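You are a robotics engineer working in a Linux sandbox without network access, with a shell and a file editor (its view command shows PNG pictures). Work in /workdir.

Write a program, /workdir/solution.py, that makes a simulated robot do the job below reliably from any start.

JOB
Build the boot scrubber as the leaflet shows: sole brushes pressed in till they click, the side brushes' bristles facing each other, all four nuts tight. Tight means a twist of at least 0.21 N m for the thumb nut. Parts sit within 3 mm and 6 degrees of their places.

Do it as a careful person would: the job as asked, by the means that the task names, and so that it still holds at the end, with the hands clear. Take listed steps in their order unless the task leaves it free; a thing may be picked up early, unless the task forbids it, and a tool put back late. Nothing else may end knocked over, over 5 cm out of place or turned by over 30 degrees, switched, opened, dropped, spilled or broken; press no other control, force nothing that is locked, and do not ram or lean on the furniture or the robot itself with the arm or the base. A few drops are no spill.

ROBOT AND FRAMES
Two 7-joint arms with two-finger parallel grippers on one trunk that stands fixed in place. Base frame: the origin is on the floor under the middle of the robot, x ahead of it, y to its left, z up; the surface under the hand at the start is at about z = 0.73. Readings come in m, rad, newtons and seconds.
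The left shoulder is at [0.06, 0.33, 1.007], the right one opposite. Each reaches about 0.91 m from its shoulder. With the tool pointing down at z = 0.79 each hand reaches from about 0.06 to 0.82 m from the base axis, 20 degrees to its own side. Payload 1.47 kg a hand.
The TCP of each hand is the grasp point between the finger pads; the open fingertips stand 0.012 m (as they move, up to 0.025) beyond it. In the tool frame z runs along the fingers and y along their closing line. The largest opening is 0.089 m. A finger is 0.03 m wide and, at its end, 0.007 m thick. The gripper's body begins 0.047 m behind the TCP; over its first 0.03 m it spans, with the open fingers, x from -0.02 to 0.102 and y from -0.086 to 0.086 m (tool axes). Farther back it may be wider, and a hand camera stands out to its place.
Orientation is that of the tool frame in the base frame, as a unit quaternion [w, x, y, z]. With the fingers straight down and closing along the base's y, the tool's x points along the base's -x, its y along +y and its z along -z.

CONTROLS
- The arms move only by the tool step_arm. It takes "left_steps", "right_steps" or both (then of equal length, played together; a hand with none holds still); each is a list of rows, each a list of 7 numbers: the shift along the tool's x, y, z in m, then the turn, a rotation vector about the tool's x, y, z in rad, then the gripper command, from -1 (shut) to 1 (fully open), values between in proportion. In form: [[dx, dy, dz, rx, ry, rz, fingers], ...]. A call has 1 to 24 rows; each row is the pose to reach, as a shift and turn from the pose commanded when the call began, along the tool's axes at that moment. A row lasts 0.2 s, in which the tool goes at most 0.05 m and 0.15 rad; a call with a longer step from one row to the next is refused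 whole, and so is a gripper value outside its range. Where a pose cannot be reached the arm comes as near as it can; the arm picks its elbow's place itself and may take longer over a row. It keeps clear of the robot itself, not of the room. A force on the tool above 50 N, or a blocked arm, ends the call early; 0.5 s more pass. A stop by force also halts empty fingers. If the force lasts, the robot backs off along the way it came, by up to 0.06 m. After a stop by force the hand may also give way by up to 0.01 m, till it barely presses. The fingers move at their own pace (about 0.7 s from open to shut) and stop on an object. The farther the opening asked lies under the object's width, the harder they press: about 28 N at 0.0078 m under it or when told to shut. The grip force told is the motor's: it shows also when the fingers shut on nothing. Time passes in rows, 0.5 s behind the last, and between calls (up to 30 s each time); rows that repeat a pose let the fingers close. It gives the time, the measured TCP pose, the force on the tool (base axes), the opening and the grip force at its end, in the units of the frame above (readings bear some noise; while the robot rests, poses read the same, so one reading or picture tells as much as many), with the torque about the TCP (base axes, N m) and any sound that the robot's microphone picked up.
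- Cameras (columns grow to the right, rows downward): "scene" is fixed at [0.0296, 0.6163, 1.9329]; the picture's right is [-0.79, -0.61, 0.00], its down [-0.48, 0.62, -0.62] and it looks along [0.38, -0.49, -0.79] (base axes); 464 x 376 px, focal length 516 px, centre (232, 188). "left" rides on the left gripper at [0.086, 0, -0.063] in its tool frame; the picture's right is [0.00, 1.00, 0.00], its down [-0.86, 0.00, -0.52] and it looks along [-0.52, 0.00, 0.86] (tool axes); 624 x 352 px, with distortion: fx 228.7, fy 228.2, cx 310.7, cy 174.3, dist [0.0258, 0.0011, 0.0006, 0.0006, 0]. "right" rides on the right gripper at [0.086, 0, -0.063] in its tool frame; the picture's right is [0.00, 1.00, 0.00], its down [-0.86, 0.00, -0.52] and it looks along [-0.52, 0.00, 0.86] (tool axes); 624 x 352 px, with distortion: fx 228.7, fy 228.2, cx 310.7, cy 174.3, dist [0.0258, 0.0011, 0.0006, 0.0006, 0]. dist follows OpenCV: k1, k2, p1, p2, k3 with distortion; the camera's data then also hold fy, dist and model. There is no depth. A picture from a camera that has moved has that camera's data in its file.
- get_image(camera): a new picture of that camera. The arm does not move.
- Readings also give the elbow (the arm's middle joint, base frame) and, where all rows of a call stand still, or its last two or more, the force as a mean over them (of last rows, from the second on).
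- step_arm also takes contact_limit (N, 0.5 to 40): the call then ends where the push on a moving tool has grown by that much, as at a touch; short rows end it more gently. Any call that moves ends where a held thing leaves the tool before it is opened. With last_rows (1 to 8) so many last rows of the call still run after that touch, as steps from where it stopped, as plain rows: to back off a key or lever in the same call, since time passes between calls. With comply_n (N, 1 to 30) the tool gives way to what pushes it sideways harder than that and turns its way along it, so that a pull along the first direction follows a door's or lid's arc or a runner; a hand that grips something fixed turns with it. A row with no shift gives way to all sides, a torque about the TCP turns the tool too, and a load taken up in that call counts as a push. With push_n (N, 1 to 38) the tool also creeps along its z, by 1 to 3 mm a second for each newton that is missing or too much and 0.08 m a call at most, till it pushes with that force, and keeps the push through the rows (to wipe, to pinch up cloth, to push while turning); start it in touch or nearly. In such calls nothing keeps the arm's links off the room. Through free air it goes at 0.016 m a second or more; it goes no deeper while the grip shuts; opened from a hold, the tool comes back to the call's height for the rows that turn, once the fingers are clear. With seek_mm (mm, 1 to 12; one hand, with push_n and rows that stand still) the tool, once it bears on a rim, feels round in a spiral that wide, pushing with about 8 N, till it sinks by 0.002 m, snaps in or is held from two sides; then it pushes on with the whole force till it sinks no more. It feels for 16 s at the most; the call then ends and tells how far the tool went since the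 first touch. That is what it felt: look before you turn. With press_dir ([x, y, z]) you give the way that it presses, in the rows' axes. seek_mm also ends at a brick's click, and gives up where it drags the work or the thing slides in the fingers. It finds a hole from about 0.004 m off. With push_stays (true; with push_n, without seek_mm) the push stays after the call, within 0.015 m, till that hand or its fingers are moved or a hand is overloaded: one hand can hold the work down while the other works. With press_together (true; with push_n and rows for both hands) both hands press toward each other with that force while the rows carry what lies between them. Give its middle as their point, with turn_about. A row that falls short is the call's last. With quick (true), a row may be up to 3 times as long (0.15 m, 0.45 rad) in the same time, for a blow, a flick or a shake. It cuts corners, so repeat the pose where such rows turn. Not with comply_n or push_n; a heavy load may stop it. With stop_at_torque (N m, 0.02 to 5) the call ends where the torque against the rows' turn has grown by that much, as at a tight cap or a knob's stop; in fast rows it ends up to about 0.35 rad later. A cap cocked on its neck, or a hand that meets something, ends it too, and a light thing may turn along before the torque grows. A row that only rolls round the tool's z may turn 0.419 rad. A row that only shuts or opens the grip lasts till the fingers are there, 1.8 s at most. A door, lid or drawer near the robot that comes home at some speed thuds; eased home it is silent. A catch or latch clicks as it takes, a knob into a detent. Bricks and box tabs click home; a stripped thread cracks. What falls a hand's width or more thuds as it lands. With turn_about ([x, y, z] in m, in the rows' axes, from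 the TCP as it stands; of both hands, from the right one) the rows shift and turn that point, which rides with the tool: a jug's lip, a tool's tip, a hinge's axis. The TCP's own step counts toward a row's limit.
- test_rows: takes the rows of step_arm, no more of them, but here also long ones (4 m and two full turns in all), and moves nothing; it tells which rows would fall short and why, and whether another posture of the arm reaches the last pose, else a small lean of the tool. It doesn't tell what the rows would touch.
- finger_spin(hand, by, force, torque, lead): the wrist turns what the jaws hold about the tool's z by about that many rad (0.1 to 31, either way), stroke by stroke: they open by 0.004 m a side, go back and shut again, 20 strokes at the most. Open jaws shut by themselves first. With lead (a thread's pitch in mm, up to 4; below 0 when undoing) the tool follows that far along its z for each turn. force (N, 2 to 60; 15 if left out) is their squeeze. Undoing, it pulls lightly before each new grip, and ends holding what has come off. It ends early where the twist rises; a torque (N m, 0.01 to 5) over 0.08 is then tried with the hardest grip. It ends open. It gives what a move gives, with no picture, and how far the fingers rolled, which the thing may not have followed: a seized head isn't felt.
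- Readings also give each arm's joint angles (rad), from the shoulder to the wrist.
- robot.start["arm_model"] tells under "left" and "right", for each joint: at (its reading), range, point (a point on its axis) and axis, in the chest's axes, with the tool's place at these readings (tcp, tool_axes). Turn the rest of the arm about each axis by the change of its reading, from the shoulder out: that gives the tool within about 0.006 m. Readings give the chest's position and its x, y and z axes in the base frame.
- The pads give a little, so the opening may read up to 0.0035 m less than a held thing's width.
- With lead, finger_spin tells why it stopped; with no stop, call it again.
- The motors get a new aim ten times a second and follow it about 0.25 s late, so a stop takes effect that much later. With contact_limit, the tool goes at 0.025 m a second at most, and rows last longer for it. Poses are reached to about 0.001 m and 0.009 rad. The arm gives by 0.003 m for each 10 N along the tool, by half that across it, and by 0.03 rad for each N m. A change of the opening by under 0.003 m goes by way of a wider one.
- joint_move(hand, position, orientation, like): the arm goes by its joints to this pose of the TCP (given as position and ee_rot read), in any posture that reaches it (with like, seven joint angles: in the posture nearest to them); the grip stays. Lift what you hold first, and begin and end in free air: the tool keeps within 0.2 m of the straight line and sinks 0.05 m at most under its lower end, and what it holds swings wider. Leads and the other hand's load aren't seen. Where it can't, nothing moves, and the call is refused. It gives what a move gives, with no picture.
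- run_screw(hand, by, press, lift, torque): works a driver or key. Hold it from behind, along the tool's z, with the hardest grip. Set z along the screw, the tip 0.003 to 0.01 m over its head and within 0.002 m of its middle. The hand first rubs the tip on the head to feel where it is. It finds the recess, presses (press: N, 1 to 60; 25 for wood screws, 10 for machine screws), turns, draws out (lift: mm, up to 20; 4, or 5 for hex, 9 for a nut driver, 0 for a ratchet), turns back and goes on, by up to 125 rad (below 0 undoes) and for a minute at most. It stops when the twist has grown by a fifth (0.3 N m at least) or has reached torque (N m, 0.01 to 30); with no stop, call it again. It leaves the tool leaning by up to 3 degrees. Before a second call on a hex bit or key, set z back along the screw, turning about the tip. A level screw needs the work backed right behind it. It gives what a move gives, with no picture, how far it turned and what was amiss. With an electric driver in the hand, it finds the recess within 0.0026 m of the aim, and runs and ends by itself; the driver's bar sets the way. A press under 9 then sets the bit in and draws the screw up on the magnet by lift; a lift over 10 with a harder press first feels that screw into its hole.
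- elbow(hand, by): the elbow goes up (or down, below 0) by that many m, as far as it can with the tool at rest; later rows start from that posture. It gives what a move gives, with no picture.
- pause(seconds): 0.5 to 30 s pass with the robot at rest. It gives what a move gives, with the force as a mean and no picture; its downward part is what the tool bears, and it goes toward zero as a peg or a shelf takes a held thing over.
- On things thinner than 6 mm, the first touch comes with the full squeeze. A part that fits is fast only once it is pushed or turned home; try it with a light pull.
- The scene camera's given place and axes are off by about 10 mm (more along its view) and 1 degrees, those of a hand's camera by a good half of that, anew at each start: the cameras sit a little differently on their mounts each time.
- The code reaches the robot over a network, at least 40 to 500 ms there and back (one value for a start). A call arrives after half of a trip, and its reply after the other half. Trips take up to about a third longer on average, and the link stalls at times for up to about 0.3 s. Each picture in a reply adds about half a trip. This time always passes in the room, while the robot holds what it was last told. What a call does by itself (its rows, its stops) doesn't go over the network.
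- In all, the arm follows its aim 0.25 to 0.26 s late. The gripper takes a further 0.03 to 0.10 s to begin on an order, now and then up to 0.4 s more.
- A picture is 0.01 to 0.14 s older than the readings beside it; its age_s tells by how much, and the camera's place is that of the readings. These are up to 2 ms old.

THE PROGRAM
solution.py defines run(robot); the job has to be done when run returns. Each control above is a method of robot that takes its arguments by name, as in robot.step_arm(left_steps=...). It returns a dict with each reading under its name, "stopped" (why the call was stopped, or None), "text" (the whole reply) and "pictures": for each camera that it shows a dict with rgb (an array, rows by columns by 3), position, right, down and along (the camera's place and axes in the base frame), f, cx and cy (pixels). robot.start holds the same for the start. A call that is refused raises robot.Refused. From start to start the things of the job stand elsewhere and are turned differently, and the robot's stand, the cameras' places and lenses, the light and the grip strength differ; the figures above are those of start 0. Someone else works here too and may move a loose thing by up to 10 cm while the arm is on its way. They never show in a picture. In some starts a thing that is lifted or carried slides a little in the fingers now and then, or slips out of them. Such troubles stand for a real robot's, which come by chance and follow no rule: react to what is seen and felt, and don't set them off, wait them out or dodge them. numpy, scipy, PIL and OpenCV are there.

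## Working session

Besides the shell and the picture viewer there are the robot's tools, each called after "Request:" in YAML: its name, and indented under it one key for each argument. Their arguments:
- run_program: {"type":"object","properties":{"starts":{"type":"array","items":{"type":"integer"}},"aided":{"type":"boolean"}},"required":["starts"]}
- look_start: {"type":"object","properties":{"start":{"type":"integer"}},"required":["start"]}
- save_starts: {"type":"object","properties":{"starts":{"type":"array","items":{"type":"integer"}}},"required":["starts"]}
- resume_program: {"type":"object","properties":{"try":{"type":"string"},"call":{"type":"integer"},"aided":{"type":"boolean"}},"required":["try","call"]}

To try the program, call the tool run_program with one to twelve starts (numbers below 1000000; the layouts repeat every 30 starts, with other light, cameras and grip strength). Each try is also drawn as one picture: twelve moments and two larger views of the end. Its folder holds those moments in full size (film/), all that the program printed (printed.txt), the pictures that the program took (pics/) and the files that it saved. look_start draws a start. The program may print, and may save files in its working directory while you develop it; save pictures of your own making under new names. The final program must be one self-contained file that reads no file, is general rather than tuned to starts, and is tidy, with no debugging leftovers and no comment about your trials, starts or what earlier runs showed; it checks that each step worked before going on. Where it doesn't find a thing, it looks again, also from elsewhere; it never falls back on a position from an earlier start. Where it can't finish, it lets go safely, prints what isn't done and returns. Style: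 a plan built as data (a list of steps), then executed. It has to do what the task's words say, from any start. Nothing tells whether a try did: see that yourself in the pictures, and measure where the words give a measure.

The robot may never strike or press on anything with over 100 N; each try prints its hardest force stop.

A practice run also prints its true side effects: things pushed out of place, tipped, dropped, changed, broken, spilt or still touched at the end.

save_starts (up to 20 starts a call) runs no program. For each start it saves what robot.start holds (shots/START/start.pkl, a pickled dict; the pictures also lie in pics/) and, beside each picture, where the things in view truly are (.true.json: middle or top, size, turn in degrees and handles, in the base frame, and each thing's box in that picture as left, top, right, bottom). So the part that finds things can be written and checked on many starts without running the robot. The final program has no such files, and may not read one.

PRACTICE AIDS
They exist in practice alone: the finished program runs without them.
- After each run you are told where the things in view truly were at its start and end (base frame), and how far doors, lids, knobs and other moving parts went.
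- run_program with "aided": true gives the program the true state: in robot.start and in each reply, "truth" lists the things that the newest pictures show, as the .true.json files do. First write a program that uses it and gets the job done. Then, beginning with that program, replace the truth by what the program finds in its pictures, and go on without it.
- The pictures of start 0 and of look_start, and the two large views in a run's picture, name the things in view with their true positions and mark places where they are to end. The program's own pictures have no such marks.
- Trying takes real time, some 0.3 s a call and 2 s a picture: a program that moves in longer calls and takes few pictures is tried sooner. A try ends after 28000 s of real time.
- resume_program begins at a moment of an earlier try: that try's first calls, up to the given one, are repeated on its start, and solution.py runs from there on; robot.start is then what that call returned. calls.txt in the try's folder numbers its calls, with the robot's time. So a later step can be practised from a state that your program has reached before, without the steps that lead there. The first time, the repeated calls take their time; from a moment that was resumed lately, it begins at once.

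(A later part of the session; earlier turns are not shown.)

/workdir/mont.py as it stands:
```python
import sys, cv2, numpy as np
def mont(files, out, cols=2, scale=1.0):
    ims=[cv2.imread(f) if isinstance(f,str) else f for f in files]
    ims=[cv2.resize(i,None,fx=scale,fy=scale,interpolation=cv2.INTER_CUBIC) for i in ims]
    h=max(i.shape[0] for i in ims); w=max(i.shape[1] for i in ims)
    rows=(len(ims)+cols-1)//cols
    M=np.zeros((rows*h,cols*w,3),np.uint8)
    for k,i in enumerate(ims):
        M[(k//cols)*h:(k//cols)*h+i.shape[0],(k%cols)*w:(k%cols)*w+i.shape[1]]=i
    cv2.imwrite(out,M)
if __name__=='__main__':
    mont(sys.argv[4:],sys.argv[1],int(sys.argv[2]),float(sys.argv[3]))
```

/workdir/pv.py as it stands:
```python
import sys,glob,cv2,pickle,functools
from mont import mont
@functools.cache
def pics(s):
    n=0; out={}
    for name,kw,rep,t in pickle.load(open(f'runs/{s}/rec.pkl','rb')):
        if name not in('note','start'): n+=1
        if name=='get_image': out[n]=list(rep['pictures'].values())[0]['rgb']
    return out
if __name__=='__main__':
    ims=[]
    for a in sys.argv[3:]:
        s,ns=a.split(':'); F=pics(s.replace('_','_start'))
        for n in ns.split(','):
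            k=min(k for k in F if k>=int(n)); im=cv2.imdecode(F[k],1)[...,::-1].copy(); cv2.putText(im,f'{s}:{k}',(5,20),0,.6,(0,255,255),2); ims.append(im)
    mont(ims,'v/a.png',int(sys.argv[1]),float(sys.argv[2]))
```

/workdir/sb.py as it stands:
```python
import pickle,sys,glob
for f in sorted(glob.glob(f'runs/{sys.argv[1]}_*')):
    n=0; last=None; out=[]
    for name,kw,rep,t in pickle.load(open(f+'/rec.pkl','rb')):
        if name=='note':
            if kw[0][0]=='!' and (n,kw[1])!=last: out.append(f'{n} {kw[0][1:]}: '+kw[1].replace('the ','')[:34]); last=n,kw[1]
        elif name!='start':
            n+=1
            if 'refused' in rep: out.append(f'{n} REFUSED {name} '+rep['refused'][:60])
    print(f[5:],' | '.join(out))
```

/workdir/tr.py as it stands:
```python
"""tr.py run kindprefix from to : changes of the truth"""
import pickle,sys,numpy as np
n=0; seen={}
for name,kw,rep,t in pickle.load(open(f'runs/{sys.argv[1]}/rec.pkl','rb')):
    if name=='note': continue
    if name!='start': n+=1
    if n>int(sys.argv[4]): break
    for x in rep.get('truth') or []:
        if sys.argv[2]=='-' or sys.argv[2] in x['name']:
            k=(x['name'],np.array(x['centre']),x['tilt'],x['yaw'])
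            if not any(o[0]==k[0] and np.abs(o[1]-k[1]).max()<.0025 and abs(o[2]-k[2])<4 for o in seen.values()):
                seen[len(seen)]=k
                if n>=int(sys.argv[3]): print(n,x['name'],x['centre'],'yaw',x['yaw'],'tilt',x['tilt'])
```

Request:
run_program:
  starts: [180,183,184,186,188,190,191,196,202,203,204,207]
  aided: true

```text
start 180: the program ran to its end; ended at 1775 s after 691 calls; force stops 0; side effects: none; picture: runs/021_start180/film.png
truly, at the start (base frame, m): spacer sleeve middle [0.369, 0.091, 0.764], turned -116.0 degrees; spacer sleeve middle [0.36, 0.04, 0.764], turned 126.0 degrees; spacer sleeve middle [0.7, 0.249, 0.764], turned 79.0 degrees; spacer sleeve middle [0.581, 0.184, 0.764], turned 35.0 degrees; side brush middle [0.598, -0.285, 0.762], turned 0.0 degrees; mud bar middle [0.46, -0.305, 0.766], turned -90.0 degrees; side brush middle [0.748, -0.34, 0.755], turned 173.0 degrees; mud bar middle [0.53, -0.305, 0.766], turned -90.0 degrees; sole brush middle [0.48, 0.275, 0.762], turned -90.0 degrees; sole brush middle [0.565, 0.275, 0.762], turned -90.0 degrees; sole brush middle [0.65, 0.275, 0.762], turned -90.0 degrees; thumb nut middle [0.394, -0.468, 0.738], turned 166.0 degrees; thumb nut middle [0.466, -0.165, 0.75], turned -122.0 degrees; thumb nut middle [0.415, -0.191, 0.75], turned 0.0 degrees; thumb nut middle [0.407, -0.35, 0.75], turned 51.0 degrees; blue work board middle [0.53, -0.005, 0.743], turned -90.0 degrees
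truly, at the end (base frame, m): spacer sleeve middle [0.499, -0.097, 0.774], turned -143.0 degrees; spacer sleeve middle [0.499, 0.087, 0.774], turned 66.0 degrees; spacer sleeve middle [0.631, -0.097, 0.774], turned -39.0 degrees; spacer sleeve middle [0.63, 0.087, 0.774], turned -13.0 degrees; side brush middle [0.565, 0.075, 0.817], turned -90.0 degrees; mud bar middle [0.684, -0.004, 0.776], turned 90.0 degrees; side brush middle [0.564, -0.084, 0.817], turned 90.0 degrees; mud bar middle [0.444, -0.005, 0.776], turned 90.0 degrees; sole brush middle [0.627, -0.005, 0.772], turned -90.0 degrees; sole brush middle [0.565, -0.005, 0.772], turned 90.0 degrees; sole brush middle [0.503, -0.005, 0.772], turned -90.0 degrees; thumb nut middle [0.5, -0.097, 0.852], turned 130.0 degrees; thumb nut middle [0.63, -0.097, 0.852], turned -12.0 degrees; thumb nut middle [0.63, 0.087, 0.852], turned 175.0 degrees; thumb nut middle [0.5, 0.087, 0.852], turned -38.0 degrees
drop sole brush call 51
Setback with the sole brush in the far pocket: dropped.
drop mud bar call 150
Setback with the mud bar in the near slot: dropped.
drop sleeve call 303
Setback with the sleeve on the far right stud: dropped.
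Setback with the sleeve on the near right stud: the sleeve sits askew in the fingers.
drop side brush call 440
Setback with the left side brush on its studs: dropped.
drop thumb nut call 618
Setback with the thumb nut tight on the far right stud: dropped.
done 15
clock 1774.5 wall 1527

start 183: the program ran to its end; ended at 991 s after 404 calls; force stops 0; side effects: none; picture: runs/021_start183/film.png
truly, at the start (base frame, m): spacer sleeve middle [0.617, 0.231, 0.764], turned 63.0 degrees; spacer sleeve middle [0.333, 0.212, 0.752], turned 153.0 degrees; spacer sleeve middle [0.566, 0.198, 0.764], turned -65.0 degrees; spacer sleeve middle [0.459, 0.238, 0.764], turned -167.0 degrees; side brush middle [0.598, -0.235, 0.762], turned 0.0 degrees; mud bar middle [0.46, -0.255, 0.766], turned -90.0 degrees; side brush middle [0.734, -0.297, 0.759], turned -39.0 degrees; mud bar middle [0.53, -0.255, 0.766], turned -90.0 degrees; sole brush middle [0.48, 0.325, 0.762], turned -90.0 degrees; sole brush middle [0.565, 0.325, 0.762], turned -90.0 degrees; sole brush middle [0.65, 0.325, 0.762], turned -90.0 degrees; thumb nut middle [0.339, 0.087, 0.74], turned -69.0 degrees; thumb nut middle [0.424, -0.284, 0.75], turned 75.0 degrees; thumb nut middle [0.395, -0.102, 0.75], turned 137.0 degrees; thumb nut middle [0.375, -0.006, 0.75], turned 176.0 degrees; blue work board middle [0.53, 0.045, 0.743], turned -90.0 degrees
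truly, at the end (base frame, m): spacer sleeve middle [0.62, 0.264, 0.751], turned -4.0 degrees; spacer sleeve middle [0.333, 0.212, 0.752], turned 153.0 degrees; spacer sleeve middle [0.567, 0.172, 0.759], turned -41.0 degrees; spacer sleeve middle [0.459, 0.238, 0.764], turned -167.0 degrees; side brush middle [0.598, -0.235, 0.762], turned 0.0 degrees; mud bar middle [0.445, 0.045, 0.776], turned -90.0 degrees; side brush middle [0.734, -0.297, 0.759], turned -39.0 degrees; mud bar middle [0.668, 0.034, 0.771], turned 90.0 degrees; sole brush middle [0.503, 0.045, 0.772], turned 90.0 degrees; sole brush middle [0.565, 0.045, 0.772], turned 90.0 degrees; sole brush middle [0.627, 0.045, 0.772], turned -90.0 degrees; thumb nut middle [0.339, 0.087, 0.74], turned -69.0 degrees; thumb nut middle [0.424, -0.284, 0.75], turned 75.0 degrees; thumb nut middle [0.375, -0.006, 0.75], turned 176.0 degrees
drop sole brush call 53
Setback with the sole brush in the far pocket: dropped.
drop mud bar call 215
Setback with the mud bar in the far slot: dropped.
Setback with the mud bar in the far slot: no hand can get at a mud bar.
Setback with the mud bar in the far slot: no hand can get at a mud bar.
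Setback with the mud bar in the far slot: no hand can get at a mud bar.
Setback with the mud bar in the far slot: no hand can get at a mud bar.
Setback with the mud bar in the far slot: no hand can get at a mud bar.
Setback with the mud bar in the far slot: no hand can get at a mud bar.
Setback with the mud bar in the far slot: no hand can get at a mud bar.
FAILED 4 call 403
done 4
clock 990.7 wall 1318

start 184: the program ran to its end; ended at 2348 s after 977 calls; force stops 0; side effects: none; picture: runs/021_start184/film.png
truly, at the start (base frame, m): spacer sleeve middle [0.381, 0.131, 0.764], turned -110.0 degrees; spacer sleeve middle [0.311, 0.102, 0.764], turned -178.0 degrees; spacer sleeve middle [0.234, 0.173, 0.752], turned 128.0 degrees; spacer sleeve middle [0.507, 0.161, 0.764], turned 81.0 degrees; side brush middle [0.498, -0.335, 0.762], turned 0.0 degrees; mud bar middle [0.36, -0.355, 0.766], turned -90.0 degrees; side brush middle [0.584, -0.335, 0.762], turned 0.0 degrees; mud bar middle [0.43, -0.355, 0.766], turned -90.0 degrees; sole brush middle [0.38, 0.225, 0.762], turned -90.0 degrees; sole brush middle [0.465, 0.225, 0.762], turned -90.0 degrees; sole brush middle [0.55, 0.225, 0.762], turned -90.0 degrees; thumb nut middle [0.321, -0.231, 0.75], turned -73.0 degrees; thumb nut middle [0.273, -0.105, 0.75], turned 4.0 degrees; thumb nut middle [0.254, -0.517, 0.738], turned 85.0 degrees; thumb nut middle [0.232, -0.303, 0.744], turned -97.0 degrees; boot scrubber base middle [0.465, -0.055, 0.796], turned -90.0 degrees
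truly, at the end (base frame, m): spacer sleeve middle [0.4, 0.038, 0.774], turned -113.0 degrees; spacer sleeve middle [0.53, 0.037, 0.774], turned 128.0 degrees; spacer sleeve middle [0.399, -0.147, 0.774], turned -141.0 degrees; side brush middle [0.464, 0.024, 0.817], turned -90.0 degrees; mud bar middle [0.585, -0.055, 0.776], turned -90.0 degrees; side brush middle [0.465, -0.134, 0.817], turned 90.0 degrees; mud bar middle [0.345, -0.055, 0.776], turned 90.0 degrees; sole brush middle [0.527, -0.055, 0.772], turned 90.0 degrees; sole brush middle [0.403, -0.055, 0.772], turned 90.0 degrees; sole brush middle [0.465, -0.055, 0.772], turned 90.0 degrees; thumb nut middle [0.4, -0.147, 0.845], turned 164.0 degrees; thumb nut middle [0.53, 0.037, 0.852], turned -116.0 degrees; thumb nut middle [0.4, 0.037, 0.852], turned -67.0 degrees; thumb nut middle [0.53, -0.147, 0.852], turned -128.0 degrees
drop sole brush call 96
Setback with the sole brush in the middle pocket: dropped.
drop mud bar call 159
Setback with the mud bar in the near slot: dropped.
drop sleeve call 327
Setback with the sleeve on the near right stud: dropped.
drop side brush call 418
Setback with the right side brush on its studs: dropped.
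drop thumb nut call 482
Setback with the thumb nut tight on the far left stud: dropped.
Setback with the thumb nut tight on the far right stud: the part slipped from the right hand.
Setback with the thumb nut tight on the near right stud: no loose thumb nut is in sight.
Setback with the thumb nut tight on the near right stud: the part slipped from the left hand.
done 15
clock 2348.1 wall 1888

start 186: the program ran to its end; ended at 2441 s after 1011 calls; force stops 0; side effects: none; picture: runs/021_start186/film.png
truly, at the start (base frame, m): spacer sleeve middle [0.377, 0.13, 0.764], turned 62.0 degrees; spacer sleeve middle [0.34, 0.09, 0.764], turned -72.0 degrees; spacer sleeve middle [0.421, 0.129, 0.764], turned -172.0 degrees; spacer sleeve middle [0.43, 0.064, 0.764], turned -43.0 degrees; side brush middle [0.475, -0.396, 0.762], turned -1.0 degrees; mud bar middle [0.36, -0.405, 0.766], turned -90.0 degrees; side brush middle [0.603, -0.431, 0.762], turned -159.0 degrees; mud bar middle [0.43, -0.405, 0.766], turned -90.0 degrees; sole brush middle [0.256, -0.081, 0.762], turned -92.0 degrees; sole brush middle [0.465, 0.175, 0.762], turned -90.0 degrees; sole brush middle [0.55, 0.175, 0.762], turned -90.0 degrees; thumb nut middle [0.259, -0.231, 0.75], turned -78.0 degrees; thumb nut middle [0.348, -0.261, 0.75], turned -149.0 degrees; thumb nut middle [0.274, -0.424, 0.75], turned -116.0 degrees; boot scrubber base middle [0.465, -0.105, 0.796], turned -90.0 degrees; blue work board middle [0.43, -0.105, 0.743], turned -90.0 degrees
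truly, at the end (base frame, m): spacer sleeve middle [0.4, -0.197, 0.774], turned 171.0 degrees; spacer sleeve middle [0.53, -0.012, 0.774], turned -144.0 degrees; spacer sleeve middle [0.4, -0.013, 0.774], turned -140.0 degrees; spacer sleeve middle [0.53, -0.197, 0.774], turned -128.0 degrees; side brush middle [0.465, -0.025, 0.817], turned -90.0 degrees; mud bar middle [0.345, -0.104, 0.776], turned -90.0 degrees; side brush middle [0.465, -0.184, 0.817], turned 90.0 degrees; mud bar middle [0.585, -0.104, 0.776], turned 90.0 degrees; sole brush middle [0.465, -0.105, 0.772], turned 90.0 degrees; sole brush middle [0.403, -0.105, 0.772], turned -90.0 degrees; sole brush middle [0.527, -0.105, 0.772], turned 90.0 degrees; thumb nut middle [0.53, -0.197, 0.852], turned -50.0 degrees; thumb nut middle [0.4, -0.197, 0.852], turned 82.0 degrees; thumb nut middle [0.53, -0.013, 0.852], turned 66.0 degrees; thumb nut middle [0.4, -0.013, 0.852], turned 97.0 degrees
drop sole brush call 75
Setback with the sole brush in the near pocket: dropped.
drop mud bar call 265
Setback with the mud bar in the far slot: dropped.
drop sleeve call 464
Setback with the sleeve on the near left stud: dropped.
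drop side brush call 598
Setback with the right side brush on its studs: dropped.
drop thumb nut call 662
Setback with the thumb nut tight on the far left stud: dropped.
done 15
clock 2440.9 wall 1938

start 188: the program ran to its end; ended at 3001 s after 1208 calls; force stops 0; side effects: none; picture: runs/021_start188/film.png
truly, at the start (base frame, m): spacer sleeve middle [0.352, -0.176, 0.764], turned -44.0 degrees; spacer sleeve middle [0.406, 0.059, 0.764], turned -55.0 degrees; spacer sleeve middle [0.379, 0.017, 0.764], turned 81.0 degrees; spacer sleeve middle [0.333, 0.165, 0.752], turned -63.0 degrees; side brush middle [0.598, -0.435, 0.762], turned 0.0 degrees; mud bar middle [0.46, -0.455, 0.766], turned -90.0 degrees; side brush middle [0.736, -0.468, 0.759], turned -51.0 degrees; mud bar middle [0.53, -0.455, 0.766], turned -90.0 degrees; sole brush middle [0.48, 0.125, 0.762], turned -90.0 degrees; sole brush middle [0.565, 0.125, 0.762], turned -90.0 degrees; sole brush middle [0.564, 0.023, 0.762], turned 169.0 degrees; thumb nut middle [0.387, -0.102, 0.75], turned 86.0 degrees; thumb nut middle [0.334, -0.525, 0.744], turned -98.0 degrees; thumb nut middle [0.471, -0.347, 0.75], turned 80.0 degrees; thumb nut middle [0.416, -0.559, 0.75], turned -128.0 degrees; boot scrubber base middle [0.565, -0.155, 0.796], turned -90.0 degrees
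truly, at the end (base frame, m): spacer sleeve middle [0.499, -0.247, 0.774], turned 172.0 degrees; spacer sleeve middle [0.5, -0.063, 0.774], turned -113.0 degrees; spacer sleeve middle [0.63, -0.247, 0.774], turned 176.0 degrees; side brush middle [0.566, -0.076, 0.817], turned -90.0 degrees; mud bar middle [0.444, -0.154, 0.776], turned 90.0 degrees; side brush middle [0.566, -0.234, 0.817], turned 90.0 degrees; mud bar middle [0.685, -0.154, 0.776], turned 90.0 degrees; sole brush middle [0.565, -0.155, 0.772], turned 90.0 degrees; sole brush middle [0.627, -0.155, 0.772], turned 90.0 degrees; sole brush middle [0.503, -0.155, 0.772], turned -90.0 degrees; thumb nut middle [0.63, -0.063, 0.852], turned -71.0 degrees; thumb nut middle [0.384, -0.378, 0.75], turned -46.0 degrees; thumb nut middle [0.63, -0.247, 0.852], turned 141.0 degrees; thumb nut middle [0.5, -0.063, 0.852], turned 95.0 degrees; blue work board middle [0.53, -0.155, 0.743], turned -90.0 degrees; boot scrubber base middle [0.565, -0.155, 0.796], turned -90.0 degrees
drop sole brush call 75
Setback with the sole brush in the near pocket: dropped.
drop mud bar call 210
Setback with the mud bar in the near slot: dropped.
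Setback with the mud bar in the near slot: the part slipped from the right hand.
Setback with the mud bar in the near slot: the fingers met something on their way to the mud bar.
Setback with the mud bar in the near slot: the mud bar is not seen in its place.
drop sleeve call 588
Setback with the sleeve on the near left stud: dropped.
Setback with the sleeve on the far right stud: the part slipped from the right hand.
Setback with the sleeve on the near right stud: the sleeve is not where it was seen.
Setback with the sleeve on the near right stud: the sleeve is not where it was seen.
Setback with the sleeve on the near right stud: the sleeve sits askew in the fingers.
drop side brush call 895
Setback with the left side brush on its studs: dropped.
Setback with the left side brush on its studs: the part slipped from the right hand.
Setback with the right side brush on its studs: the side brush has slid, or met something on its way.
drop thumb nut call 1068
Setback with the thumb nut tight on the far left stud: dropped.
Setback with the thumb nut tight on the near right stud: the part slipped from the right hand.
CAP
clock 3001.3 wall 2705

start 190: the program ran to its end; ended at 2276 s after 901 calls; force stops 0; side effects: none; picture: runs/021_start190/film.png
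truly, at the start (base frame, m): spacer sleeve middle [0.283, 0.282, 0.764], turned -171.0 degrees; spacer sleeve middle [0.233, 0.492, 0.752], turned -29.0 degrees; spacer sleeve middle [0.468, 0.216, 0.764], turned 171.0 degrees; spacer sleeve middle [0.336, 0.247, 0.764], turned 170.0 degrees; side brush middle [0.498, -0.235, 0.762], turned 0.0 degrees; mud bar middle [0.36, -0.255, 0.766], turned -90.0 degrees; side brush middle [0.638, -0.27, 0.759], turned 94.0 degrees; mud bar middle [0.43, -0.255, 0.766], turned -90.0 degrees; sole brush middle [0.38, 0.325, 0.762], turned -90.0 degrees; sole brush middle [0.266, 0.152, 0.762], turned 61.0 degrees; sole brush middle [0.55, 0.325, 0.762], turned -90.0 degrees; thumb nut middle [0.299, -0.429, 0.738], turned 118.0 degrees; thumb nut middle [0.392, -0.11, 0.75], turned 89.0 degrees; thumb nut middle [0.344, -0.357, 0.75], turned 82.0 degrees; thumb nut middle [0.271, -0.365, 0.75], turned -53.0 degrees; boot scrubber base middle [0.465, 0.045, 0.796], turned -90.0 degrees
truly, at the end (base frame, m): spacer sleeve middle [0.53, -0.047, 0.774], turned 8.0 degrees; spacer sleeve middle [0.4, -0.047, 0.774], turned 128.0 degrees; spacer sleeve middle [0.53, 0.138, 0.774], turned 131.0 degrees; side brush middle [0.465, 0.125, 0.817], turned -90.0 degrees; mud bar middle [0.345, 0.045, 0.776], turned 90.0 degrees; side brush middle [0.464, -0.034, 0.817], turned 90.0 degrees; mud bar middle [0.585, 0.048, 0.786], turned -89.0 degrees; sole brush middle [0.403, 0.045, 0.772], turned -90.0 degrees; sole brush middle [0.465, 0.045, 0.772], turned -90.0 degrees; sole brush middle [0.527, 0.046, 0.772], turned -90.0 degrees; thumb nut middle [0.53, 0.138, 0.852], turned -155.0 degrees; thumb nut middle [0.399, 0.137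, 0.852], turned -35.0 degrees; thumb nut middle [0.4, -0.047, 0.852], turned -10.0 degrees; thumb nut middle [0.53, -0.047, 0.852], turned 68.0 degrees
Setback with the sole brush in the far pocket: the sole brush has slid, or met something on its way.
drop sole brush call 117
Setback with the sole brush in the near pocket: dropped.
Setback with the mud bar in the near slot: the part slipped from the right hand.
drop mud bar call 274
Setback with the mud bar in the far slot: dropped.
Setback with the mud bar in the far slot: the mud bar is not seen in its place.
Setback with the mud bar in the far slot: the fingers did not close on the mud bar.
Setback with the mud bar in the far slot: the fingers did not close on the mud bar.
drop sleeve call 483
Setback with the sleeve on the near left stud: dropped.
drop side brush call 621
Setback with the right side brush on its studs: dropped.
drop thumb nut call 684
Setback with the thumb nut tight on the far left stud: dropped.
done 15
clock 2276.0 wall 1646

start 191: the program ran to its end; ended at 2208 s after 1021 calls; force stops 0; side effects: none; picture: runs/021_start191/film.png
truly, at the start (base frame, m): spacer sleeve middle [0.309, 0.184, 0.764], turned 5.0 degrees; spacer sleeve middle [0.441, 0.097, 0.764], turned 134.0 degrees; spacer sleeve middle [0.335, 0.138, 0.764], turned 90.0 degrees; spacer sleeve middle [0.38, 0.089, 0.764], turned -166.0 degrees; side brush middle [0.276, -0.093, 0.762], turned -174.0 degrees; mud bar middle [0.36, -0.355, 0.766], turned -90.0 degrees; side brush middle [0.629, -0.394, 0.76], turned 131.0 degrees; mud bar middle [0.43, -0.355, 0.766], turned -90.0 degrees; sole brush middle [0.38, 0.225, 0.762], turned -90.0 degrees; sole brush middle [0.465, 0.225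, 0.762], turned -90.0 degrees; sole brush middle [0.55, 0.225, 0.762], turned -90.0 degrees; thumb nut middle [0.485, -0.377, 0.75], turned 18.0 degrees; thumb nut middle [0.406, -0.251, 0.75], turned 82.0 degrees; thumb nut middle [0.469, -0.448, 0.75], turned -157.0 degrees; thumb nut middle [0.314, -0.234, 0.75], turned -177.0 degrees; boot scrubber base middle [0.465, -0.055, 0.796], turned -90.0 degrees
truly, at the end (base frame, m): spacer sleeve middle [0.4, 0.038, 0.774], turned 7.0 degrees; spacer sleeve middle [0.53, 0.037, 0.774], turned 103.0 degrees; spacer sleeve middle [0.531, -0.147, 0.774], turned -24.0 degrees; spacer sleeve middle [0.399, -0.147, 0.774], turned -52.0 degrees; side brush middle [0.464, -0.134, 0.817], turned 90.0 degrees; mud bar middle [0.585, -0.055, 0.776], turned -90.0 degrees; side brush middle [0.464, 0.024, 0.817], turned -90.0 degrees; mud bar middle [0.345, -0.055, 0.776], turned 90.0 degrees; sole brush middle [0.465, -0.055, 0.772], turned 90.0 degrees; sole brush middle [0.403, -0.055, 0.772], turned 90.0 degrees; sole brush middle [0.527, -0.055, 0.772], turned 90.0 degrees; thumb nut middle [0.4, 0.037, 0.852], turned -127.0 degrees; thumb nut middle [0.53, 0.037, 0.852], turned 156.0 degrees; thumb nut middle [0.53, -0.147, 0.852], turned -158.0 degrees
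drop sole brush call 97
Setback with the sole brush in the middle pocket: dropped.
drop mud bar call 160
Setback with the mud bar in the near slot: dropped.
Setback with the sleeve on the near left stud: the part slipped from the left hand.
Setback with the sleeve on the near left stud: the part slipped from the left hand.
Setback with the sleeve on the far right stud: the part slipped from the right hand.
drop sleeve call 490
Setback with the sleeve on the near right stud: dropped.
Setback with the sleeve on the near right stud: the sleeve sits askew in the fingers.
drop side brush call 603
Setback with the left side brush on its studs: dropped.
drop thumb nut call 693
Setback with the thumb nut tight on the far left stud: dropped.
Setback with the thumb nut tight on the near right stud: the fingers met something on their way to the thumb nut.
Setback with the thumb nut tight on the near right stud: the thumb nut is not where it was seen.
Setback with the thumb nut tight on the near right stud: the fingers met something on their way to the thumb nut.
Setback with the thumb nut tight on the near right stud: the thumb nut is not where it was seen.
Setback with the thumb nut tight on the near right stud: the fingers met something on their way to the thumb nut.
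Setback with the thumb nut tight on the near right stud: the fingers met something on their way to the thumb nut.
Setback with the thumb nut tight on the near right stud: the fingers met something on their way to the thumb nut.
Setback with the thumb nut tight on the near right stud: the thumb nut is not where it was seen.
FAILED 14 call 1020
done 14
clock 2208.1 wall 1831

start 196: the program ran to its end; ended at 1731 s after 714 calls; force stops 0; side effects: none; picture: runs/021_start196/film.png
truly, at the start (base frame, m): spacer sleeve middle [0.623, 0.219, 0.764], turned 10.0 degrees; spacer sleeve middle [0.335, 0.423, 0.752], turned -92.0 degrees; spacer sleeve middle [0.382, 0.296, 0.764], turned -172.0 degrees; spacer sleeve middle [0.387, 0.234, 0.764], turned -64.0 degrees; side brush middle [0.598, -0.235, 0.762], turned 0.0 degrees; mud bar middle [0.46, -0.255, 0.766], turned -90.0 degrees; side brush middle [0.753, -0.304, 0.758], turned 73.0 degrees; mud bar middle [0.53, -0.255, 0.766], turned -90.0 degrees; sole brush middle [0.496, 0.241, 0.762], turned 111.0 degrees; sole brush middle [0.565, 0.325, 0.762], turned -90.0 degrees; sole brush middle [0.65, 0.325, 0.762], turned -90.0 degrees; thumb nut middle [0.698, -0.145, 0.75], turned 0.0 degrees; thumb nut middle [0.402, -0.425, 0.738], turned 97.0 degrees; thumb nut middle [0.338, -0.102, 0.74], turned -16.0 degrees; thumb nut middle [0.35, -0.419, 0.738], turned 41.0 degrees; boot scrubber base middle [0.565, 0.045, 0.796], turned -90.0 degrees
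truly, at the end (base frame, m): spacer sleeve middle [0.63, -0.047, 0.774], turned -115.0 degrees; spacer sleeve middle [0.5, -0.046, 0.774], turned -5.0 degrees; spacer sleeve middle [0.63, 0.137, 0.774], turned 128.0 degrees; spacer sleeve middle [0.5, 0.138, 0.774], turned -6.0 degrees; side brush middle [0.565, 0.125, 0.817], turned -90.0 degrees; mud bar middle [0.444, 0.046, 0.776], turned -90.0 degrees; side brush middle [0.566, -0.034, 0.817], turned 90.0 degrees; mud bar middle [0.685, 0.045, 0.776], turned 90.0 degrees; sole brush middle [0.503, 0.045, 0.772], turned 90.0 degrees; sole brush middle [0.565, 0.045, 0.772], turned 90.0 degrees; sole brush middle [0.627, 0.045, 0.772], turned -90.0 degrees; thumb nut middle [0.5, 0.137, 0.852], turned 171.0 degrees; thumb nut middle [0.63, -0.047, 0.852], turned 129.0 degrees; thumb nut middle [0.63, 0.137, 0.852], turned -26.0 degrees; thumb nut middle [0.5, -0.047, 0.852], turned 10.0 degrees
drop sole brush call 51
Setback with the sole brush in the far pocket: dropped.
Setback with the sole brush in the middle pocket: the sole brush has slid, or met something on its way.
Setback with the sole brush in the middle pocket: the part slipped from the left hand.
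Setback with the sole brush in the middle pocket: the sole brush is not where it was seen.
drop mud bar call 248
Setback with the mud bar in the far slot: dropped.
drop sleeve call 346
Setback with the sleeve on the near left stud: dropped.
drop side brush call 477
Setback with the right side brush on its studs: dropped.
Setback with the thumb nut tight on the far left stud: the part slipped from the left hand.
drop thumb nut call 622
Setback with the thumb nut tight on the near left stud: dropped.
done 15
clock 1731.1 wall 1324

start 202: the program ran to its end; ended at 1881 s after 752 calls; force stops 0; side effects: none; picture: runs/021_start202/film.png
truly, at the start (base frame, m): spacer sleeve middle [0.647, 0.32, 0.764], turned 131.0 degrees; spacer sleeve middle [0.452, 0.241, 0.764], turned -140.0 degrees; spacer sleeve middle [0.282, 0.407, 0.752], turned -24.0 degrees; spacer sleeve middle [0.288, 0.292, 0.752], turned 163.0 degrees; side brush middle [0.548, -0.185, 0.762], turned 0.0 degrees; mud bar middle [0.41, -0.205, 0.766], turned -90.0 degrees; side brush middle [0.677, -0.247, 0.76], turned 43.0 degrees; mud bar middle [0.48, -0.205, 0.766], turned -90.0 degrees; sole brush middle [0.43, 0.375, 0.762], turned -90.0 degrees; sole brush middle [0.33, 0.159, 0.762], turned -87.0 degrees; sole brush middle [0.536, 0.291, 0.762], turned -72.0 degrees; thumb nut middle [0.409, -0.074, 0.75], turned 35.0 degrees; thumb nut middle [0.409, -0.362, 0.738], turned -28.0 degrees; thumb nut middle [0.301, -0.178, 0.75], turned -77.0 degrees; thumb nut middle [0.372, -0.251, 0.75], turned -143.0 degrees; boot scrubber base middle [0.515, 0.095, 0.796], turned -90.0 degrees
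truly, at the end (base frame, m): spacer sleeve middle [0.45, 0.188, 0.774], turned -171.0 degrees; spacer sleeve middle [0.581, 0.187, 0.774], turned 161.0 degrees; spacer sleeve middle [0.449, 0.003, 0.774], turned 66.0 degrees; spacer sleeve middle [0.581, 0.003, 0.774], turned 41.0 degrees; side brush middle [0.515, 0.174, 0.817], turned -90.0 degrees; mud bar middle [0.395, 0.095, 0.776], turned -90.0 degrees; side brush middle [0.515, 0.016, 0.817], turned 90.0 degrees; mud bar middle [0.635, 0.096, 0.776], turned -90.0 degrees; sole brush middle [0.453, 0.095, 0.772], turned 90.0 degrees; sole brush middle [0.515, 0.095, 0.772], turned 90.0 degrees; sole brush middle [0.577, 0.095, 0.772], turned 90.0 degrees; thumb nut middle [0.58, 0.003, 0.852], turned 138.0 degrees; thumb nut middle [0.45, 0.003, 0.852], turned -65.0 degrees; thumb nut middle [0.58, 0.187, 0.852], turned 42.0 degrees; thumb nut middle [0.45, 0.187, 0.852], turned 144.0 degrees
Setback with the sole brush in the middle pocket: the fingers did not close on the sole brush.
drop sole brush call 127
Setback with the sole brush in the middle pocket: dropped.
drop mud bar call 279
Setback with the mud bar in the far slot: dropped.
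drop sleeve call 404
Setback with the sleeve on the far right stud: dropped.
drop side brush call 519
Setback with the right side brush on its studs: dropped.
drop thumb nut call 586
Setback with the thumb nut tight on the far left stud: dropped.
done 15
clock 1881.3 wall 1485

start 203: the program ran to its end; ended at 2120 s after 930 calls; force stops 0; side effects: none; picture: runs/021_start203/film.png
truly, at the start (base frame, m): spacer sleeve middle [0.457, 0.179, 0.764], turned -89.0 degrees; spacer sleeve middle [0.353, 0.215, 0.764], turned 119.0 degrees; spacer sleeve middle [0.48, 0.142, 0.764], turned -69.0 degrees; side brush middle [0.535, -0.284, 0.762], turned -177.0 degrees; mud bar middle [0.41, -0.305, 0.766], turned -90.0 degrees; side brush middle [0.673, -0.32, 0.76], turned -41.0 degrees; mud bar middle [0.48, -0.305, 0.766], turned -90.0 degrees; sole brush middle [0.43, 0.275, 0.762], turned -90.0 degrees; sole brush middle [0.515, 0.275, 0.762], turned -90.0 degrees; sole brush middle [0.686, 0.244, 0.758], turned -4.0 degrees; thumb nut middle [0.289, 0.098, 0.741], turned -82.0 degrees; thumb nut middle [0.289, -0.387, 0.74], turned -24.0 degrees; thumb nut middle [0.377, -0.202, 0.75], turned -116.0 degrees; thumb nut middle [0.328, -0.275, 0.75], turned -115.0 degrees; boot scrubber base middle [0.515, -0.005, 0.796], turned -90.0 degrees; blue work board middle [0.48, -0.005, 0.743], turned -90.0 degrees
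truly, at the end (base frame, m): spacer sleeve middle [0.58, -0.096, 0.774], turned 141.0 degrees; spacer sleeve middle [0.45, -0.096, 0.774], turned -23.0 degrees; spacer sleeve middle [0.58, 0.087, 0.774], turned -99.0 degrees; side brush middle [0.515, 0.075, 0.817], turned -90.0 degrees; mud bar middle [0.635, -0.005, 0.776], turned -90.0 degrees; side brush middle [0.515, -0.084, 0.817], turned 90.0 degrees; mud bar middle [0.395, -0.004, 0.776], turned 90.0 degrees; sole brush middle [0.515, -0.005, 0.772], turned 90.0 degrees; sole brush middle [0.577, -0.005, 0.772], turned 90.0 degrees; sole brush middle [0.453, -0.005, 0.772], turned -90.0 degrees; thumb nut middle [0.45, -0.097, 0.852], turned -108.0 degrees; thumb nut middle [0.58, -0.097, 0.852], turned -38.0 degrees
drop sole brush call 76
Setback with the sole brush in the near pocket: dropped.
drop mud bar call 248
Setback with the mud bar in the near slot: dropped.
drop sleeve call 372
Setback with the sleeve on the near left stud: dropped.
Setback with the sleeve on the near right stud: the part slipped from the left hand.
drop side brush call 526
Setback with the left side brush on its studs: dropped.
Setback with the thumb nut tight on the far left stud: the part slipped from the left hand.
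drop thumb nut call 682
Setback with the thumb nut tight on the near left stud: dropped.
done 15
clock 2120.1 wall 1712

start 204: the program ran to its end; ended at 1454 s after 600 calls; force stops 0; side effects: none; picture: runs/021_start204/film.png
truly, at the start (base frame, m): spacer sleeve middle [0.31, 0.143, 0.764], turned 51.0 degrees; spacer sleeve middle [0.621, 0.179, 0.764], turned 36.0 degrees; spacer sleeve middle [0.366, 0.163, 0.764], turned -87.0 degrees; spacer sleeve middle [0.331, 0.056, 0.764], turned -150.0 degrees; side brush middle [0.548, -0.285, 0.762], turned 0.0 degrees; mud bar middle [0.41, -0.305, 0.766], turned -90.0 degrees; side brush middle [0.687, -0.312, 0.759], turned 68.0 degrees; mud bar middle [0.48, -0.305, 0.766], turned -90.0 degrees; sole brush middle [0.43, 0.275, 0.762], turned -90.0 degrees; sole brush middle [0.515, 0.275, 0.762], turned -90.0 degrees; sole brush middle [0.6, 0.275, 0.762], turned -90.0 degrees; thumb nut middle [0.332, -0.121, 0.75], turned -118.0 degrees; thumb nut middle [0.466, -0.192, 0.75], turned 14.0 degrees; thumb nut middle [0.335, -0.202, 0.75], turned 103.0 degrees; thumb nut middle [0.355, -0.48, 0.738], turned 111.0 degrees; boot scrubber base middle [0.515, -0.005, 0.796], turned -90.0 degrees
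truly, at the end (base frame, m): spacer sleeve middle [0.58, -0.097, 0.774], turned -160.0 degrees; spacer sleeve middle [0.45, -0.097, 0.774], turned -144.0 degrees; spacer sleeve middle [0.58, 0.087, 0.774], turned -144.0 degrees; spacer sleeve middle [0.45, 0.087, 0.774], turned -98.0 degrees; side brush middle [0.514, -0.084, 0.817], turned 90.0 degrees; mud bar middle [0.395, -0.004, 0.776], turned -90.0 degrees; side brush middle [0.514, 0.075, 0.817], turned -90.0 degrees; mud bar middle [0.635, -0.005, 0.776], turned 90.0 degrees; sole brush middle [0.577, -0.005, 0.772], turned -90.0 degrees; sole brush middle [0.515, -0.005, 0.772], turned 90.0 degrees; sole brush middle [0.453, -0.005, 0.772], turned 90.0 degrees; thumb nut middle [0.58, -0.097, 0.852], turned -57.0 degrees; thumb nut middle [0.58, 0.087, 0.852], turned 106.0 degrees; thumb nut middle [0.45, -0.096, 0.852], turned 38.0 degrees; thumb nut middle [0.45, 0.087, 0.852], turned -38.0 degrees
drop sole brush call 51
Setback with the sole brush in the far pocket: dropped.
drop mud bar call 185
Setback with the mud bar in the far slot: dropped.
drop sleeve call 278
Setback with the sleeve on the near left stud: dropped.
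drop side brush call 389
Setback with the left side brush on its studs: dropped.
drop thumb nut call 477
Setback with the thumb nut tight on the far left stud: dropped.
done 15
clock 1454.1 wall 1423

start 207: the program ran to its end; ended at 2467 s after 945 calls; force stops 0; side effects: none; picture: runs/021_start207/film.png
truly, at the start (base frame, m): spacer sleeve middle [0.301, 0.034, 0.764], turned 116.0 degrees; spacer sleeve middle [0.285, 0.142, 0.764], turned 33.0 degrees; spacer sleeve middle [0.486, 0.226, 0.764], turned 40.0 degrees; spacer sleeve middle [0.354, 0.219, 0.764], turned 80.0 degrees; side brush middle [0.498, -0.235, 0.762], turned 0.0 degrees; mud bar middle [0.36, -0.255, 0.766], turned -90.0 degrees; side brush middle [0.675, -0.262, 0.756], turned -45.0 degrees; mud bar middle [0.43, -0.255, 0.766], turned -90.0 degrees; sole brush middle [0.38, 0.325, 0.762], turned -90.0 degrees; sole brush middle [0.465, 0.325, 0.762], turned -90.0 degrees; sole brush middle [0.55, 0.325, 0.762], turned -90.0 degrees; thumb nut middle [0.386, -0.125, 0.75], turned -2.0 degrees; thumb nut middle [0.234, -0.145, 0.744], turned 92.0 degrees; thumb nut middle [0.267, -0.281, 0.75], turned 43.0 degrees; thumb nut middle [0.358, -0.411, 0.738], turned 55.0 degrees; boot scrubber leaflet middle [0.755, 0.079, 0.863], turned -93.0 degrees
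truly, at the end (base frame, m): spacer sleeve middle [0.4, 0.137, 0.774], turned 53.0 degrees; spacer sleeve middle [0.53, 0.138, 0.774], turned -47.0 degrees; side brush middle [0.464, -0.034, 0.817], turned 90.0 degrees; mud bar middle [0.345, 0.045, 0.776], turned -90.0 degrees; side brush middle [0.465, 0.124, 0.817], turned -90.0 degrees; mud bar middle [0.585, 0.046, 0.776], turned -90.0 degrees; sole brush middle [0.527, 0.045, 0.772], turned -90.0 degrees; sole brush middle [0.403, 0.045, 0.772], turned 90.0 degrees; sole brush middle [0.465, 0.045, 0.772], turned 90.0 degrees; thumb nut middle [0.53, 0.137, 0.852], turned 172.0 degrees; thumb nut middle [0.4, -0.047, 0.852], turned -67.0 degrees; thumb nut middle [0.4, 0.137, 0.852], turned -82.0 degrees; thumb nut middle [0.53, -0.047, 0.852], turned -105.0 degrees
drop sole brush call 52
Setback with the sole brush in the far pocket: dropped.
Setback with the sole brush in the middle pocket: the fingers met something on their way to the sole brush.
drop mud bar call 265
Setback with the mud bar in the far slot: dropped.
drop sleeve call 362
Setback with the sleeve on the far left stud: dropped.
drop side brush call 501
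Setback with the left side brush on its studs: dropped.
Setback with the left side brush on its studs: the side brush is not where it was seen.
drop thumb nut call 709
Setback with the thumb nut tight on the far right stud: dropped.
Setback with the thumb nut tight on the near right stud: the part slipped from the left hand.
done 15
clock 2466.9 wall 2064
```

```bash
cd /workdir; export OMP_NUM_THREADS=1 OPENBLAS_NUM_THREADS=1; python sb.py 021 | grep -E '190|191|188|184' | cut -c1-900; python tr.py 021_start190 'mud bar' 270 1000; python tr.py 021_start183 'mud bar' 210 1000;  python tr.py 021_start191 'nut' 690 1100
```

```text
021_start184 96 bring: dropped | 159 bring: dropped | 327 bring: dropped | 418 bring: dropped | 482 bring: dropped | 676 bring: part slipped from right hand | 926 bring: part slipped from left hand
021_start188 75 bring: dropped | 210 bring: dropped | 251 bring: part slipped from right hand | 291 take: fingers met something on their way | 588 bring: dropped | 657 bring: part slipped from right hand | 763 take: sleeve is not where it was seen | 789 take: sleeve is not where it was seen | 827 regard: sleeve sits askew in fingers | 895 bring: dropped | 934 bring: part slipped from right hand | 998 bring: side brush has slid, or met someth | 1068 bring: dropped | 1174 bring: part slipped from right hand
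021_start190 48 bring: sole brush has slid, or met someth | 117 bring: dropped | 200 bring: part slipped from right hand | 274 bring: dropped | 399 take: fingers did not close on mud bar | 430 take: fingers did not close on mud bar | 483 bring: dropped | 621 bring: dropped | 684 bring: dropped
021_start191 97 bring: dropped | 160 bring: dropped | 326 bring: part slipped from left hand | 366 bring: part slipped from left hand | 424 bring: part slipped from right hand | 490 bring: dropped | 536 regard: sleeve sits askew in fingers | 603 bring: dropped | 693 bring: dropped | 795 take: fingers met something on their way | 822 take: thumb nut is not where it was seen | 852 take: fingers met something on their way | 879 take: thumb nut is not where it was seen | 910 take: fingers met something on their way | 939 take: fingers met something on their way | 970 take: fingers met something on their way | 996 take: thumb nut is not where it was seen | 1020 carry_out: thumb nut tight on near right stud
270 mud bar [0.432, -0.254, 0.798] yaw -90.0 tilt 0
271 mud bar [0.54, -0.145, 0.792] yaw -90.0 tilt 1
272 mud bar [0.545, -0.131, 0.793] yaw -90.0 tilt 1
273 mud bar [0.551, -0.13, 0.794] yaw -90.0 tilt 14
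274 mud bar [0.536, -0.128, 0.751] yaw -87.0 tilt 90
321 mud bar [0.536, -0.129, 0.868] yaw -87.0 tilt 90
322 mud bar [0.531, -0.083, 0.871] yaw -87.0 tilt 90
323 mud bar [0.504, -0.032, 0.88] yaw -124.0 tilt 73
324 mud bar [0.473, 0.012, 0.93] yaw 179.0 tilt 45
331 mud bar [0.473, 0.013, 0.927] yaw -180.0 tilt 45
334 mud bar [0.472, 0.014, 0.831] yaw -180.0 tilt 45
335 mud bar [0.464, 0.017, 0.831] yaw 134.0 tilt 37
336 mud bar [0.479, 0.027, 0.833] yaw 53.0 tilt 24
337 mud bar [0.522, 0.046, 0.834] yaw -27.0 tilt 11
338 mud bar [0.577, 0.048, 0.812] yaw -90.0 tilt 0
339 mud bar [0.586, 0.047, 0.812] yaw -90.0 tilt 0
341 mud bar [0.585, 0.047, 0.808] yaw -90.0 tilt 0
344 mud bar [0.585, 0.047, 0.803] yaw -90.0 tilt 0
345 mud bar [0.585, 0.048, 0.795] yaw -90.0 tilt 1
346 mud bar [0.585, 0.049, 0.786] yaw -90.0 tilt 9
210 mud bar [0.605, -0.154, 0.822] yaw -31.0 tilt 1
211 mud bar [0.668, -0.045, 0.828] yaw 51.0 tilt 1
212 mud bar [0.682, 0.029, 0.812] yaw 90.0 tilt 0
213 mud bar [0.678, 0.028, 0.813] yaw 91.0 tilt 7
215 mud bar [0.668, 0.034, 0.771] yaw 90.0 tilt 68
690 thumb nut [0.313, -0.234, 0.767] yaw -177.0 tilt 2
691 thumb nut [0.499, -0.22, 0.767] yaw -123.0 tilt 2
692 thumb nut [0.58, -0.139, 0.854] yaw -49.0 tilt 2
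693 thumb nut [0.578, -0.142, 0.768] yaw 44.0 tilt 125
734 thumb nut [0.406, -0.251, 0.77] yaw 82.0 tilt 1
735 thumb nut [0.587, -0.215, 0.766] yaw 115.0 tilt 1
736 thumb nut [0.557, -0.057, 0.852] yaw 150.0 tilt 1
737 thumb nut [0.53, 0.04, 0.877] yaw 163.0 tilt 1
739 thumb nut [0.53, 0.04, 0.871] yaw 163.0 tilt 1
742 thumb nut [0.531, 0.038, 0.867] yaw 163.0 tilt 1
743 thumb nut [0.531, 0.037, 0.858] yaw 155.0 tilt 1
744 thumb nut [0.53, 0.037, 0.852] yaw 156.0 tilt 0
755 thumb nut [0.485, -0.378, 0.767] yaw 24.0 tilt 0
756 thumb nut [0.472, -0.283, 0.769] yaw 24.0 tilt 0
757 thumb nut [0.459, -0.188, 0.799] yaw 24.0 tilt 0
758 thumb nut [0.447, -0.097, 0.859] yaw 92.0 tilt 0
759 thumb nut [0.42, -0.006, 0.859] yaw -174.0 tilt 0
760 thumb nut [0.401, 0.038, 0.876] yaw -127.0 tilt 0
762 thumb nut [0.4, 0.037, 0.872] yaw -127.0 tilt 0
765 thumb nut [0.4, 0.035, 0.866] yaw -127.0 tilt 0
766 thumb nut [0.401, 0.036, 0.859] yaw -127.0 tilt 0
767 thumb nut [0.4, 0.037, 0.852] yaw -127.0 tilt 0
778 thumb nut [0.47, -0.446, 0.775] yaw -158.0 tilt 1
779 thumb nut [0.554, -0.298, 0.768] yaw -158.0 tilt 1
780 thumb nut [0.531, -0.149, 0.877] yaw -158.0 tilt 1
781 thumb nut [0.53, -0.149, 0.872] yaw -158.0 tilt 1
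783 thumb nut [0.531, -0.145, 0.871] yaw -158.0 tilt 1
784 thumb nut [0.53, -0.145, 0.866] yaw -158.0 tilt 1
785 thumb nut [0.53, -0.147, 0.852] yaw -158.0 tilt 0
```

```bash
cd /workdir; export OMP_NUM_THREADS=1 OPENBLAS_NUM_THREADS=1; python dump.py 021_start190 318 362 | grep -v -E "joint|elbow" | cut -c1-220; python dump.py 021_start190 392 400 | cut -c1-200; python dump.py 021_start190 450 460 | cut -c1-200; cat crops.py; python crops.py 021_190 430 460 .585 .048 .786 8; cp v/a.png v/b.png; python pv.py 2 1 021_190:340,394 021_191:791,822
```

```text
318 step_ r 751.6 [ 535.  -103.8  804.1] F [ 0.2  0.1 -0.4] g71.4 {'contact_limit': 6} 
319 step_ r 754.2 [ 534.4 -101.4  768.1] F [0.9 0.  1.2] g71.4 {'contact_limit': 6} 
320 step_ r 756.1 [ 534.7 -101.5  768.2] F [ 1.  -1.   0.5] g48.2  
    <take  
    >hand_over  
    >bring  
321 step_ r 762.1 [ 534.5 -102.6  885.4] F [-0.1  0.3 -3.1] g48.2 {'contact_limit': 15} 
322 step_ r 767.7 [529.6 -56.3 888.3] F [-0.7  0.  -3.2] g48.2 {'contact_limit': 8} 
323 step_ r 773.3 [522.8 -12.3 896.1] F [-0.3  0.1 -2.4] g48.2 {'contact_limit': 8} 
324 step_ r 780.9 [500.5   0.8 940.7] F [-0.5  0.  -2.5] g48.2 {'contact_limit': 8} 
325 step_ r 782.1 [500.5   0.9 940.3] F [-1.1 -0.6 -3.2] g48.2 {'contact_limit': 3} 
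    <bring  
326 step_ l 783.5 [ 300.7  360.3 1220. ] F [ 0.1 -0.2  0.1] g29.5  
328 step_ l 792.0 [450.1  56.3 971. ] F [ 0.4 -0.3  0.2] g29.5 {'contact_limit': 6} 
329 step_ l 794.6 [451.5  32.6 947.6] F [ 0.1 -1.1  0.5] g29.5 {'contact_limit': 6} 
330 step_ l 796.0 [451.4  32.2 948.1] F [-1.3 -2.1  1.9] g6.1  
331 step_ r 797.5 [500.7   0.6 941. ] F [-0.6 -0.9  0.5] g54.5  
332 step_ r 799.7 [500.4 -49.8 990.2] F [-0.3  0.1 -0.6] g54.5  
    <hand_over  
    >insert  
    >bring  
334 step_ l 808.6 [450.8  33.1 850.5] F [-0.2  0.7 -0.8] g6.1 {'contact_limit': 15} 
335 step_ l 814.2 [461.9  43.5 852.5] F [-0.2 -0.7 -0.5] g6.1 {'contact_limit': 8} 
336 step_ l 819.8 [500.9  37.7 857.9] F [-0.9 -0.1  1.3] g6.1 {'contact_limit': 8} 
337 step_ l 825.4 [538.7  32.2 860.7] F [0.6 0.8 0.1] g6.1 {'contact_limit': 8} 
338 step_ l 831.5 [577.2  27.  840.1] F [-0.1 -0.7  0.6] g6.1 {'contact_limit': 8} 
339 step_ l 833.2 [585.4  25.8 839.7] F [-0.2 -0.1  0.7] g6.1 {'contact_limit': 8} 
341 step_ l 835.9 [585.4  25.9 835.8] F [ 0.5  0.4 -0.1] g6.1 {'contact_limit': 3} 
    <bring  
    >regard  
342 pic left
    <regard  held [-19.2   0.   51.6] 0.00
343 step_ l 837.5 [585.4  25.9 835.7] F [ 0.3 -0.1  0.4] g6.1 {'contact_limit': 3} 
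344 step_ l 839.1 [584.5  26.2 830.5] F [ 0.9  0.8 -0.3] g6.1 {'contact_limit': 3} 
    >slide_in  
345 step_ l 842.0 [585.6  26.2 822.7] F [-0.4  0.5  0.7] g6.1 {'contact_limit': 3} stopped in row 11 (left hand): TOUCH
346 step_ l 850.5 [585.1  25.4 809.9] F [ 0.4 -0.6  1.9] g6.1 {'push_n': 3, 'seek_mm': 3} the left tool went since the first touch: [-0.0003, -0.0009, -0.0124] | stopped in row 3 (left hand): it sank and bears again, or 
347 step_ l 852.0 [585.2  25.4 809.9] F [-3.7  1.7  9.5] g6.1 {'push_n': 8} 
348 step_ l 853.0 [585.3  25.4 809.9] F [ 1.  -1.3  4.2] g6.1  
    <slide_in  
349 step_ l 855.3 [585.4  25.6 809. ] F [ 0.7  0.3 -0.2] g12.7  
    <insert  
350 step_ l 857.4 [583.7  25.5 905.2] F [-0.2  0.7  0.6] g12.7  
    >circle  
351 step_ l 859.0 [583.3  25.4 904.5] F [-0.3 -0.1 -0.8] g88.7  
354 pic left
356 pic left
358 pic left
360 pic left
    <circle  
    >on_seat  
    <on_seat None 
    >take_stock  
    >survey  
    >tour  
362 pic left
392 joint l 952.6 [554.6  34.7 911.7] F [-0.3 -0.3  0.9] g88.7  
393 step_ l 954.4 [555.6  35.7 876.2] F [ 1.1  0.5 -0.5] g29.5  
394 pic left
395 step_ l 957.1 [568.5  40.2 842.2] F [ 0.  -0.1 -0.1] g29.5 {'contact_limit': 6} 
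396 step_ l 959.7 [584.7  45.6 813.2] F [ 0.7 -0.2 -0.7] g29.5 {'contact_limit': 6} 
397 step_ l 961.1 [578.8  45.  811.7] F [-11.    1.1   4.1] g13.0  
398 step_ l 963.1 [577.1  44.9 812.1] F [ 0.4 -0.5 -0.8] g30.1  
399 step_ l 965.4 [554.1  34.5 874.2] F [ 0.1 -0.5  0.1] g30.1  
    !take the fingers did not close on the mud bar 
    >take_stock  
400 step_ l 966.8 [554.9  34.7 910.6] F [0.7 0.  0.1] g30.1  
    >survey  
    >tour  
450 pic right
451 joint r 1065.7 [335.  -95.  999.8] F [ 0.3 -0.3 -0.3] g88.9  
452 pic right
453 joint r 1068.3 [ 335.2 -345.1  999.8] F [-0.3 -0.3  0.1] g88.9  
454 pic right
    <tour  
    <survey  
    >on_seat  
    <on_seat -0.000531802792205549 
    >find_loose  
    <find_loose  
    <take_stock  
    <carry_out  
    >carry_out  
    >take  
455 joint r 1074.6 [ 300.3 -360.4 1219.7] F [-0.1  0.1  1.1] g88.9  
456 joint l 1079.6 [468.2 216.  892.5] F [-0.2  0.4 -1. ] g88.7  
457 step_ l 1081.2 [468.3 217.  873.5] F [ 0.  -0.2 -0.1] g44.1  
458 pic left
459 step_ l 1083.8 [467.1 216.1 837.8] F [-0.7  0.6  0.3] g44.1 {'contact_limit': 6} 
460 step_ l 1086.5 [468.6 216.5 802.5] F [0.6 0.4 0. ] g44.1 {'contact_limit': 6} 
"""crops.py run from to x y z [n]: zoomed crops round a point"""
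from rep import *
import sys
def crops(V,p,n=8,half=.1,size=300,items=None):
    out=[]
    for v in best_views(V,p,n):
        u=v.project(p[None])[0][0]; r=half*228/length(v.camera[:3,3]-p); k=size/2/r
        M=np.array([[k,0,size/2-k*u[0]],[0,k,size/2-k*u[1]]])
        im=cv2.warpAffine(np.clip(v.rgb,0,255).astype('u1'),M,(size,size),flags=cv2.INTER_CUBIC)
        for part,col in items or []:
            for q in v.project(carry(part.pose,part.kind.solids.skin(.012)))[0]: cv2.circle(im,tuple(np.round(M@[*q,1]).astype(int).tolist()),1,col,-1)
        cv2.putText(im,str(v.n),(3,15),0,.5,(255,255,0),1); out.append(im[...,::-1].copy())
    return out
if __name__=='__main__':
    ev,views,arms=events('runs/'+sys.argv[1]); a,b=map(int,sys.argv[2:4]); p=np.array(list(map(float,sys.argv[4:7])))
    mont(crops([v for v in views if a<=v.n<=b],p,int(sys.argv[7]) if len(sys.argv)>7 else 10),'v/a.png',5,1)Traceback (most recent call last):
  File "/workdir/crops.py", line 15, in <module>
    ev,views,arms=events('runs/'+sys.argv[1]); a,b=map(int,sys.argv[2:4]); p=np.array(list(map(float,sys.argv[4:7])))
                  ~~~~~~^^^^^^^^^^^^^^^^^^^^^
  File "/workdir/rep.py", line 7, in events
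    log=pickle.load(open(f'{folder}/rec.pkl','rb'))
                    ~~~~^^^^^^^^^^^^^^^^^^^^^^^^^^
FileNotFoundError: [Errno 2] No such file or directory: 'runs/021_190/rec.pkl'
```

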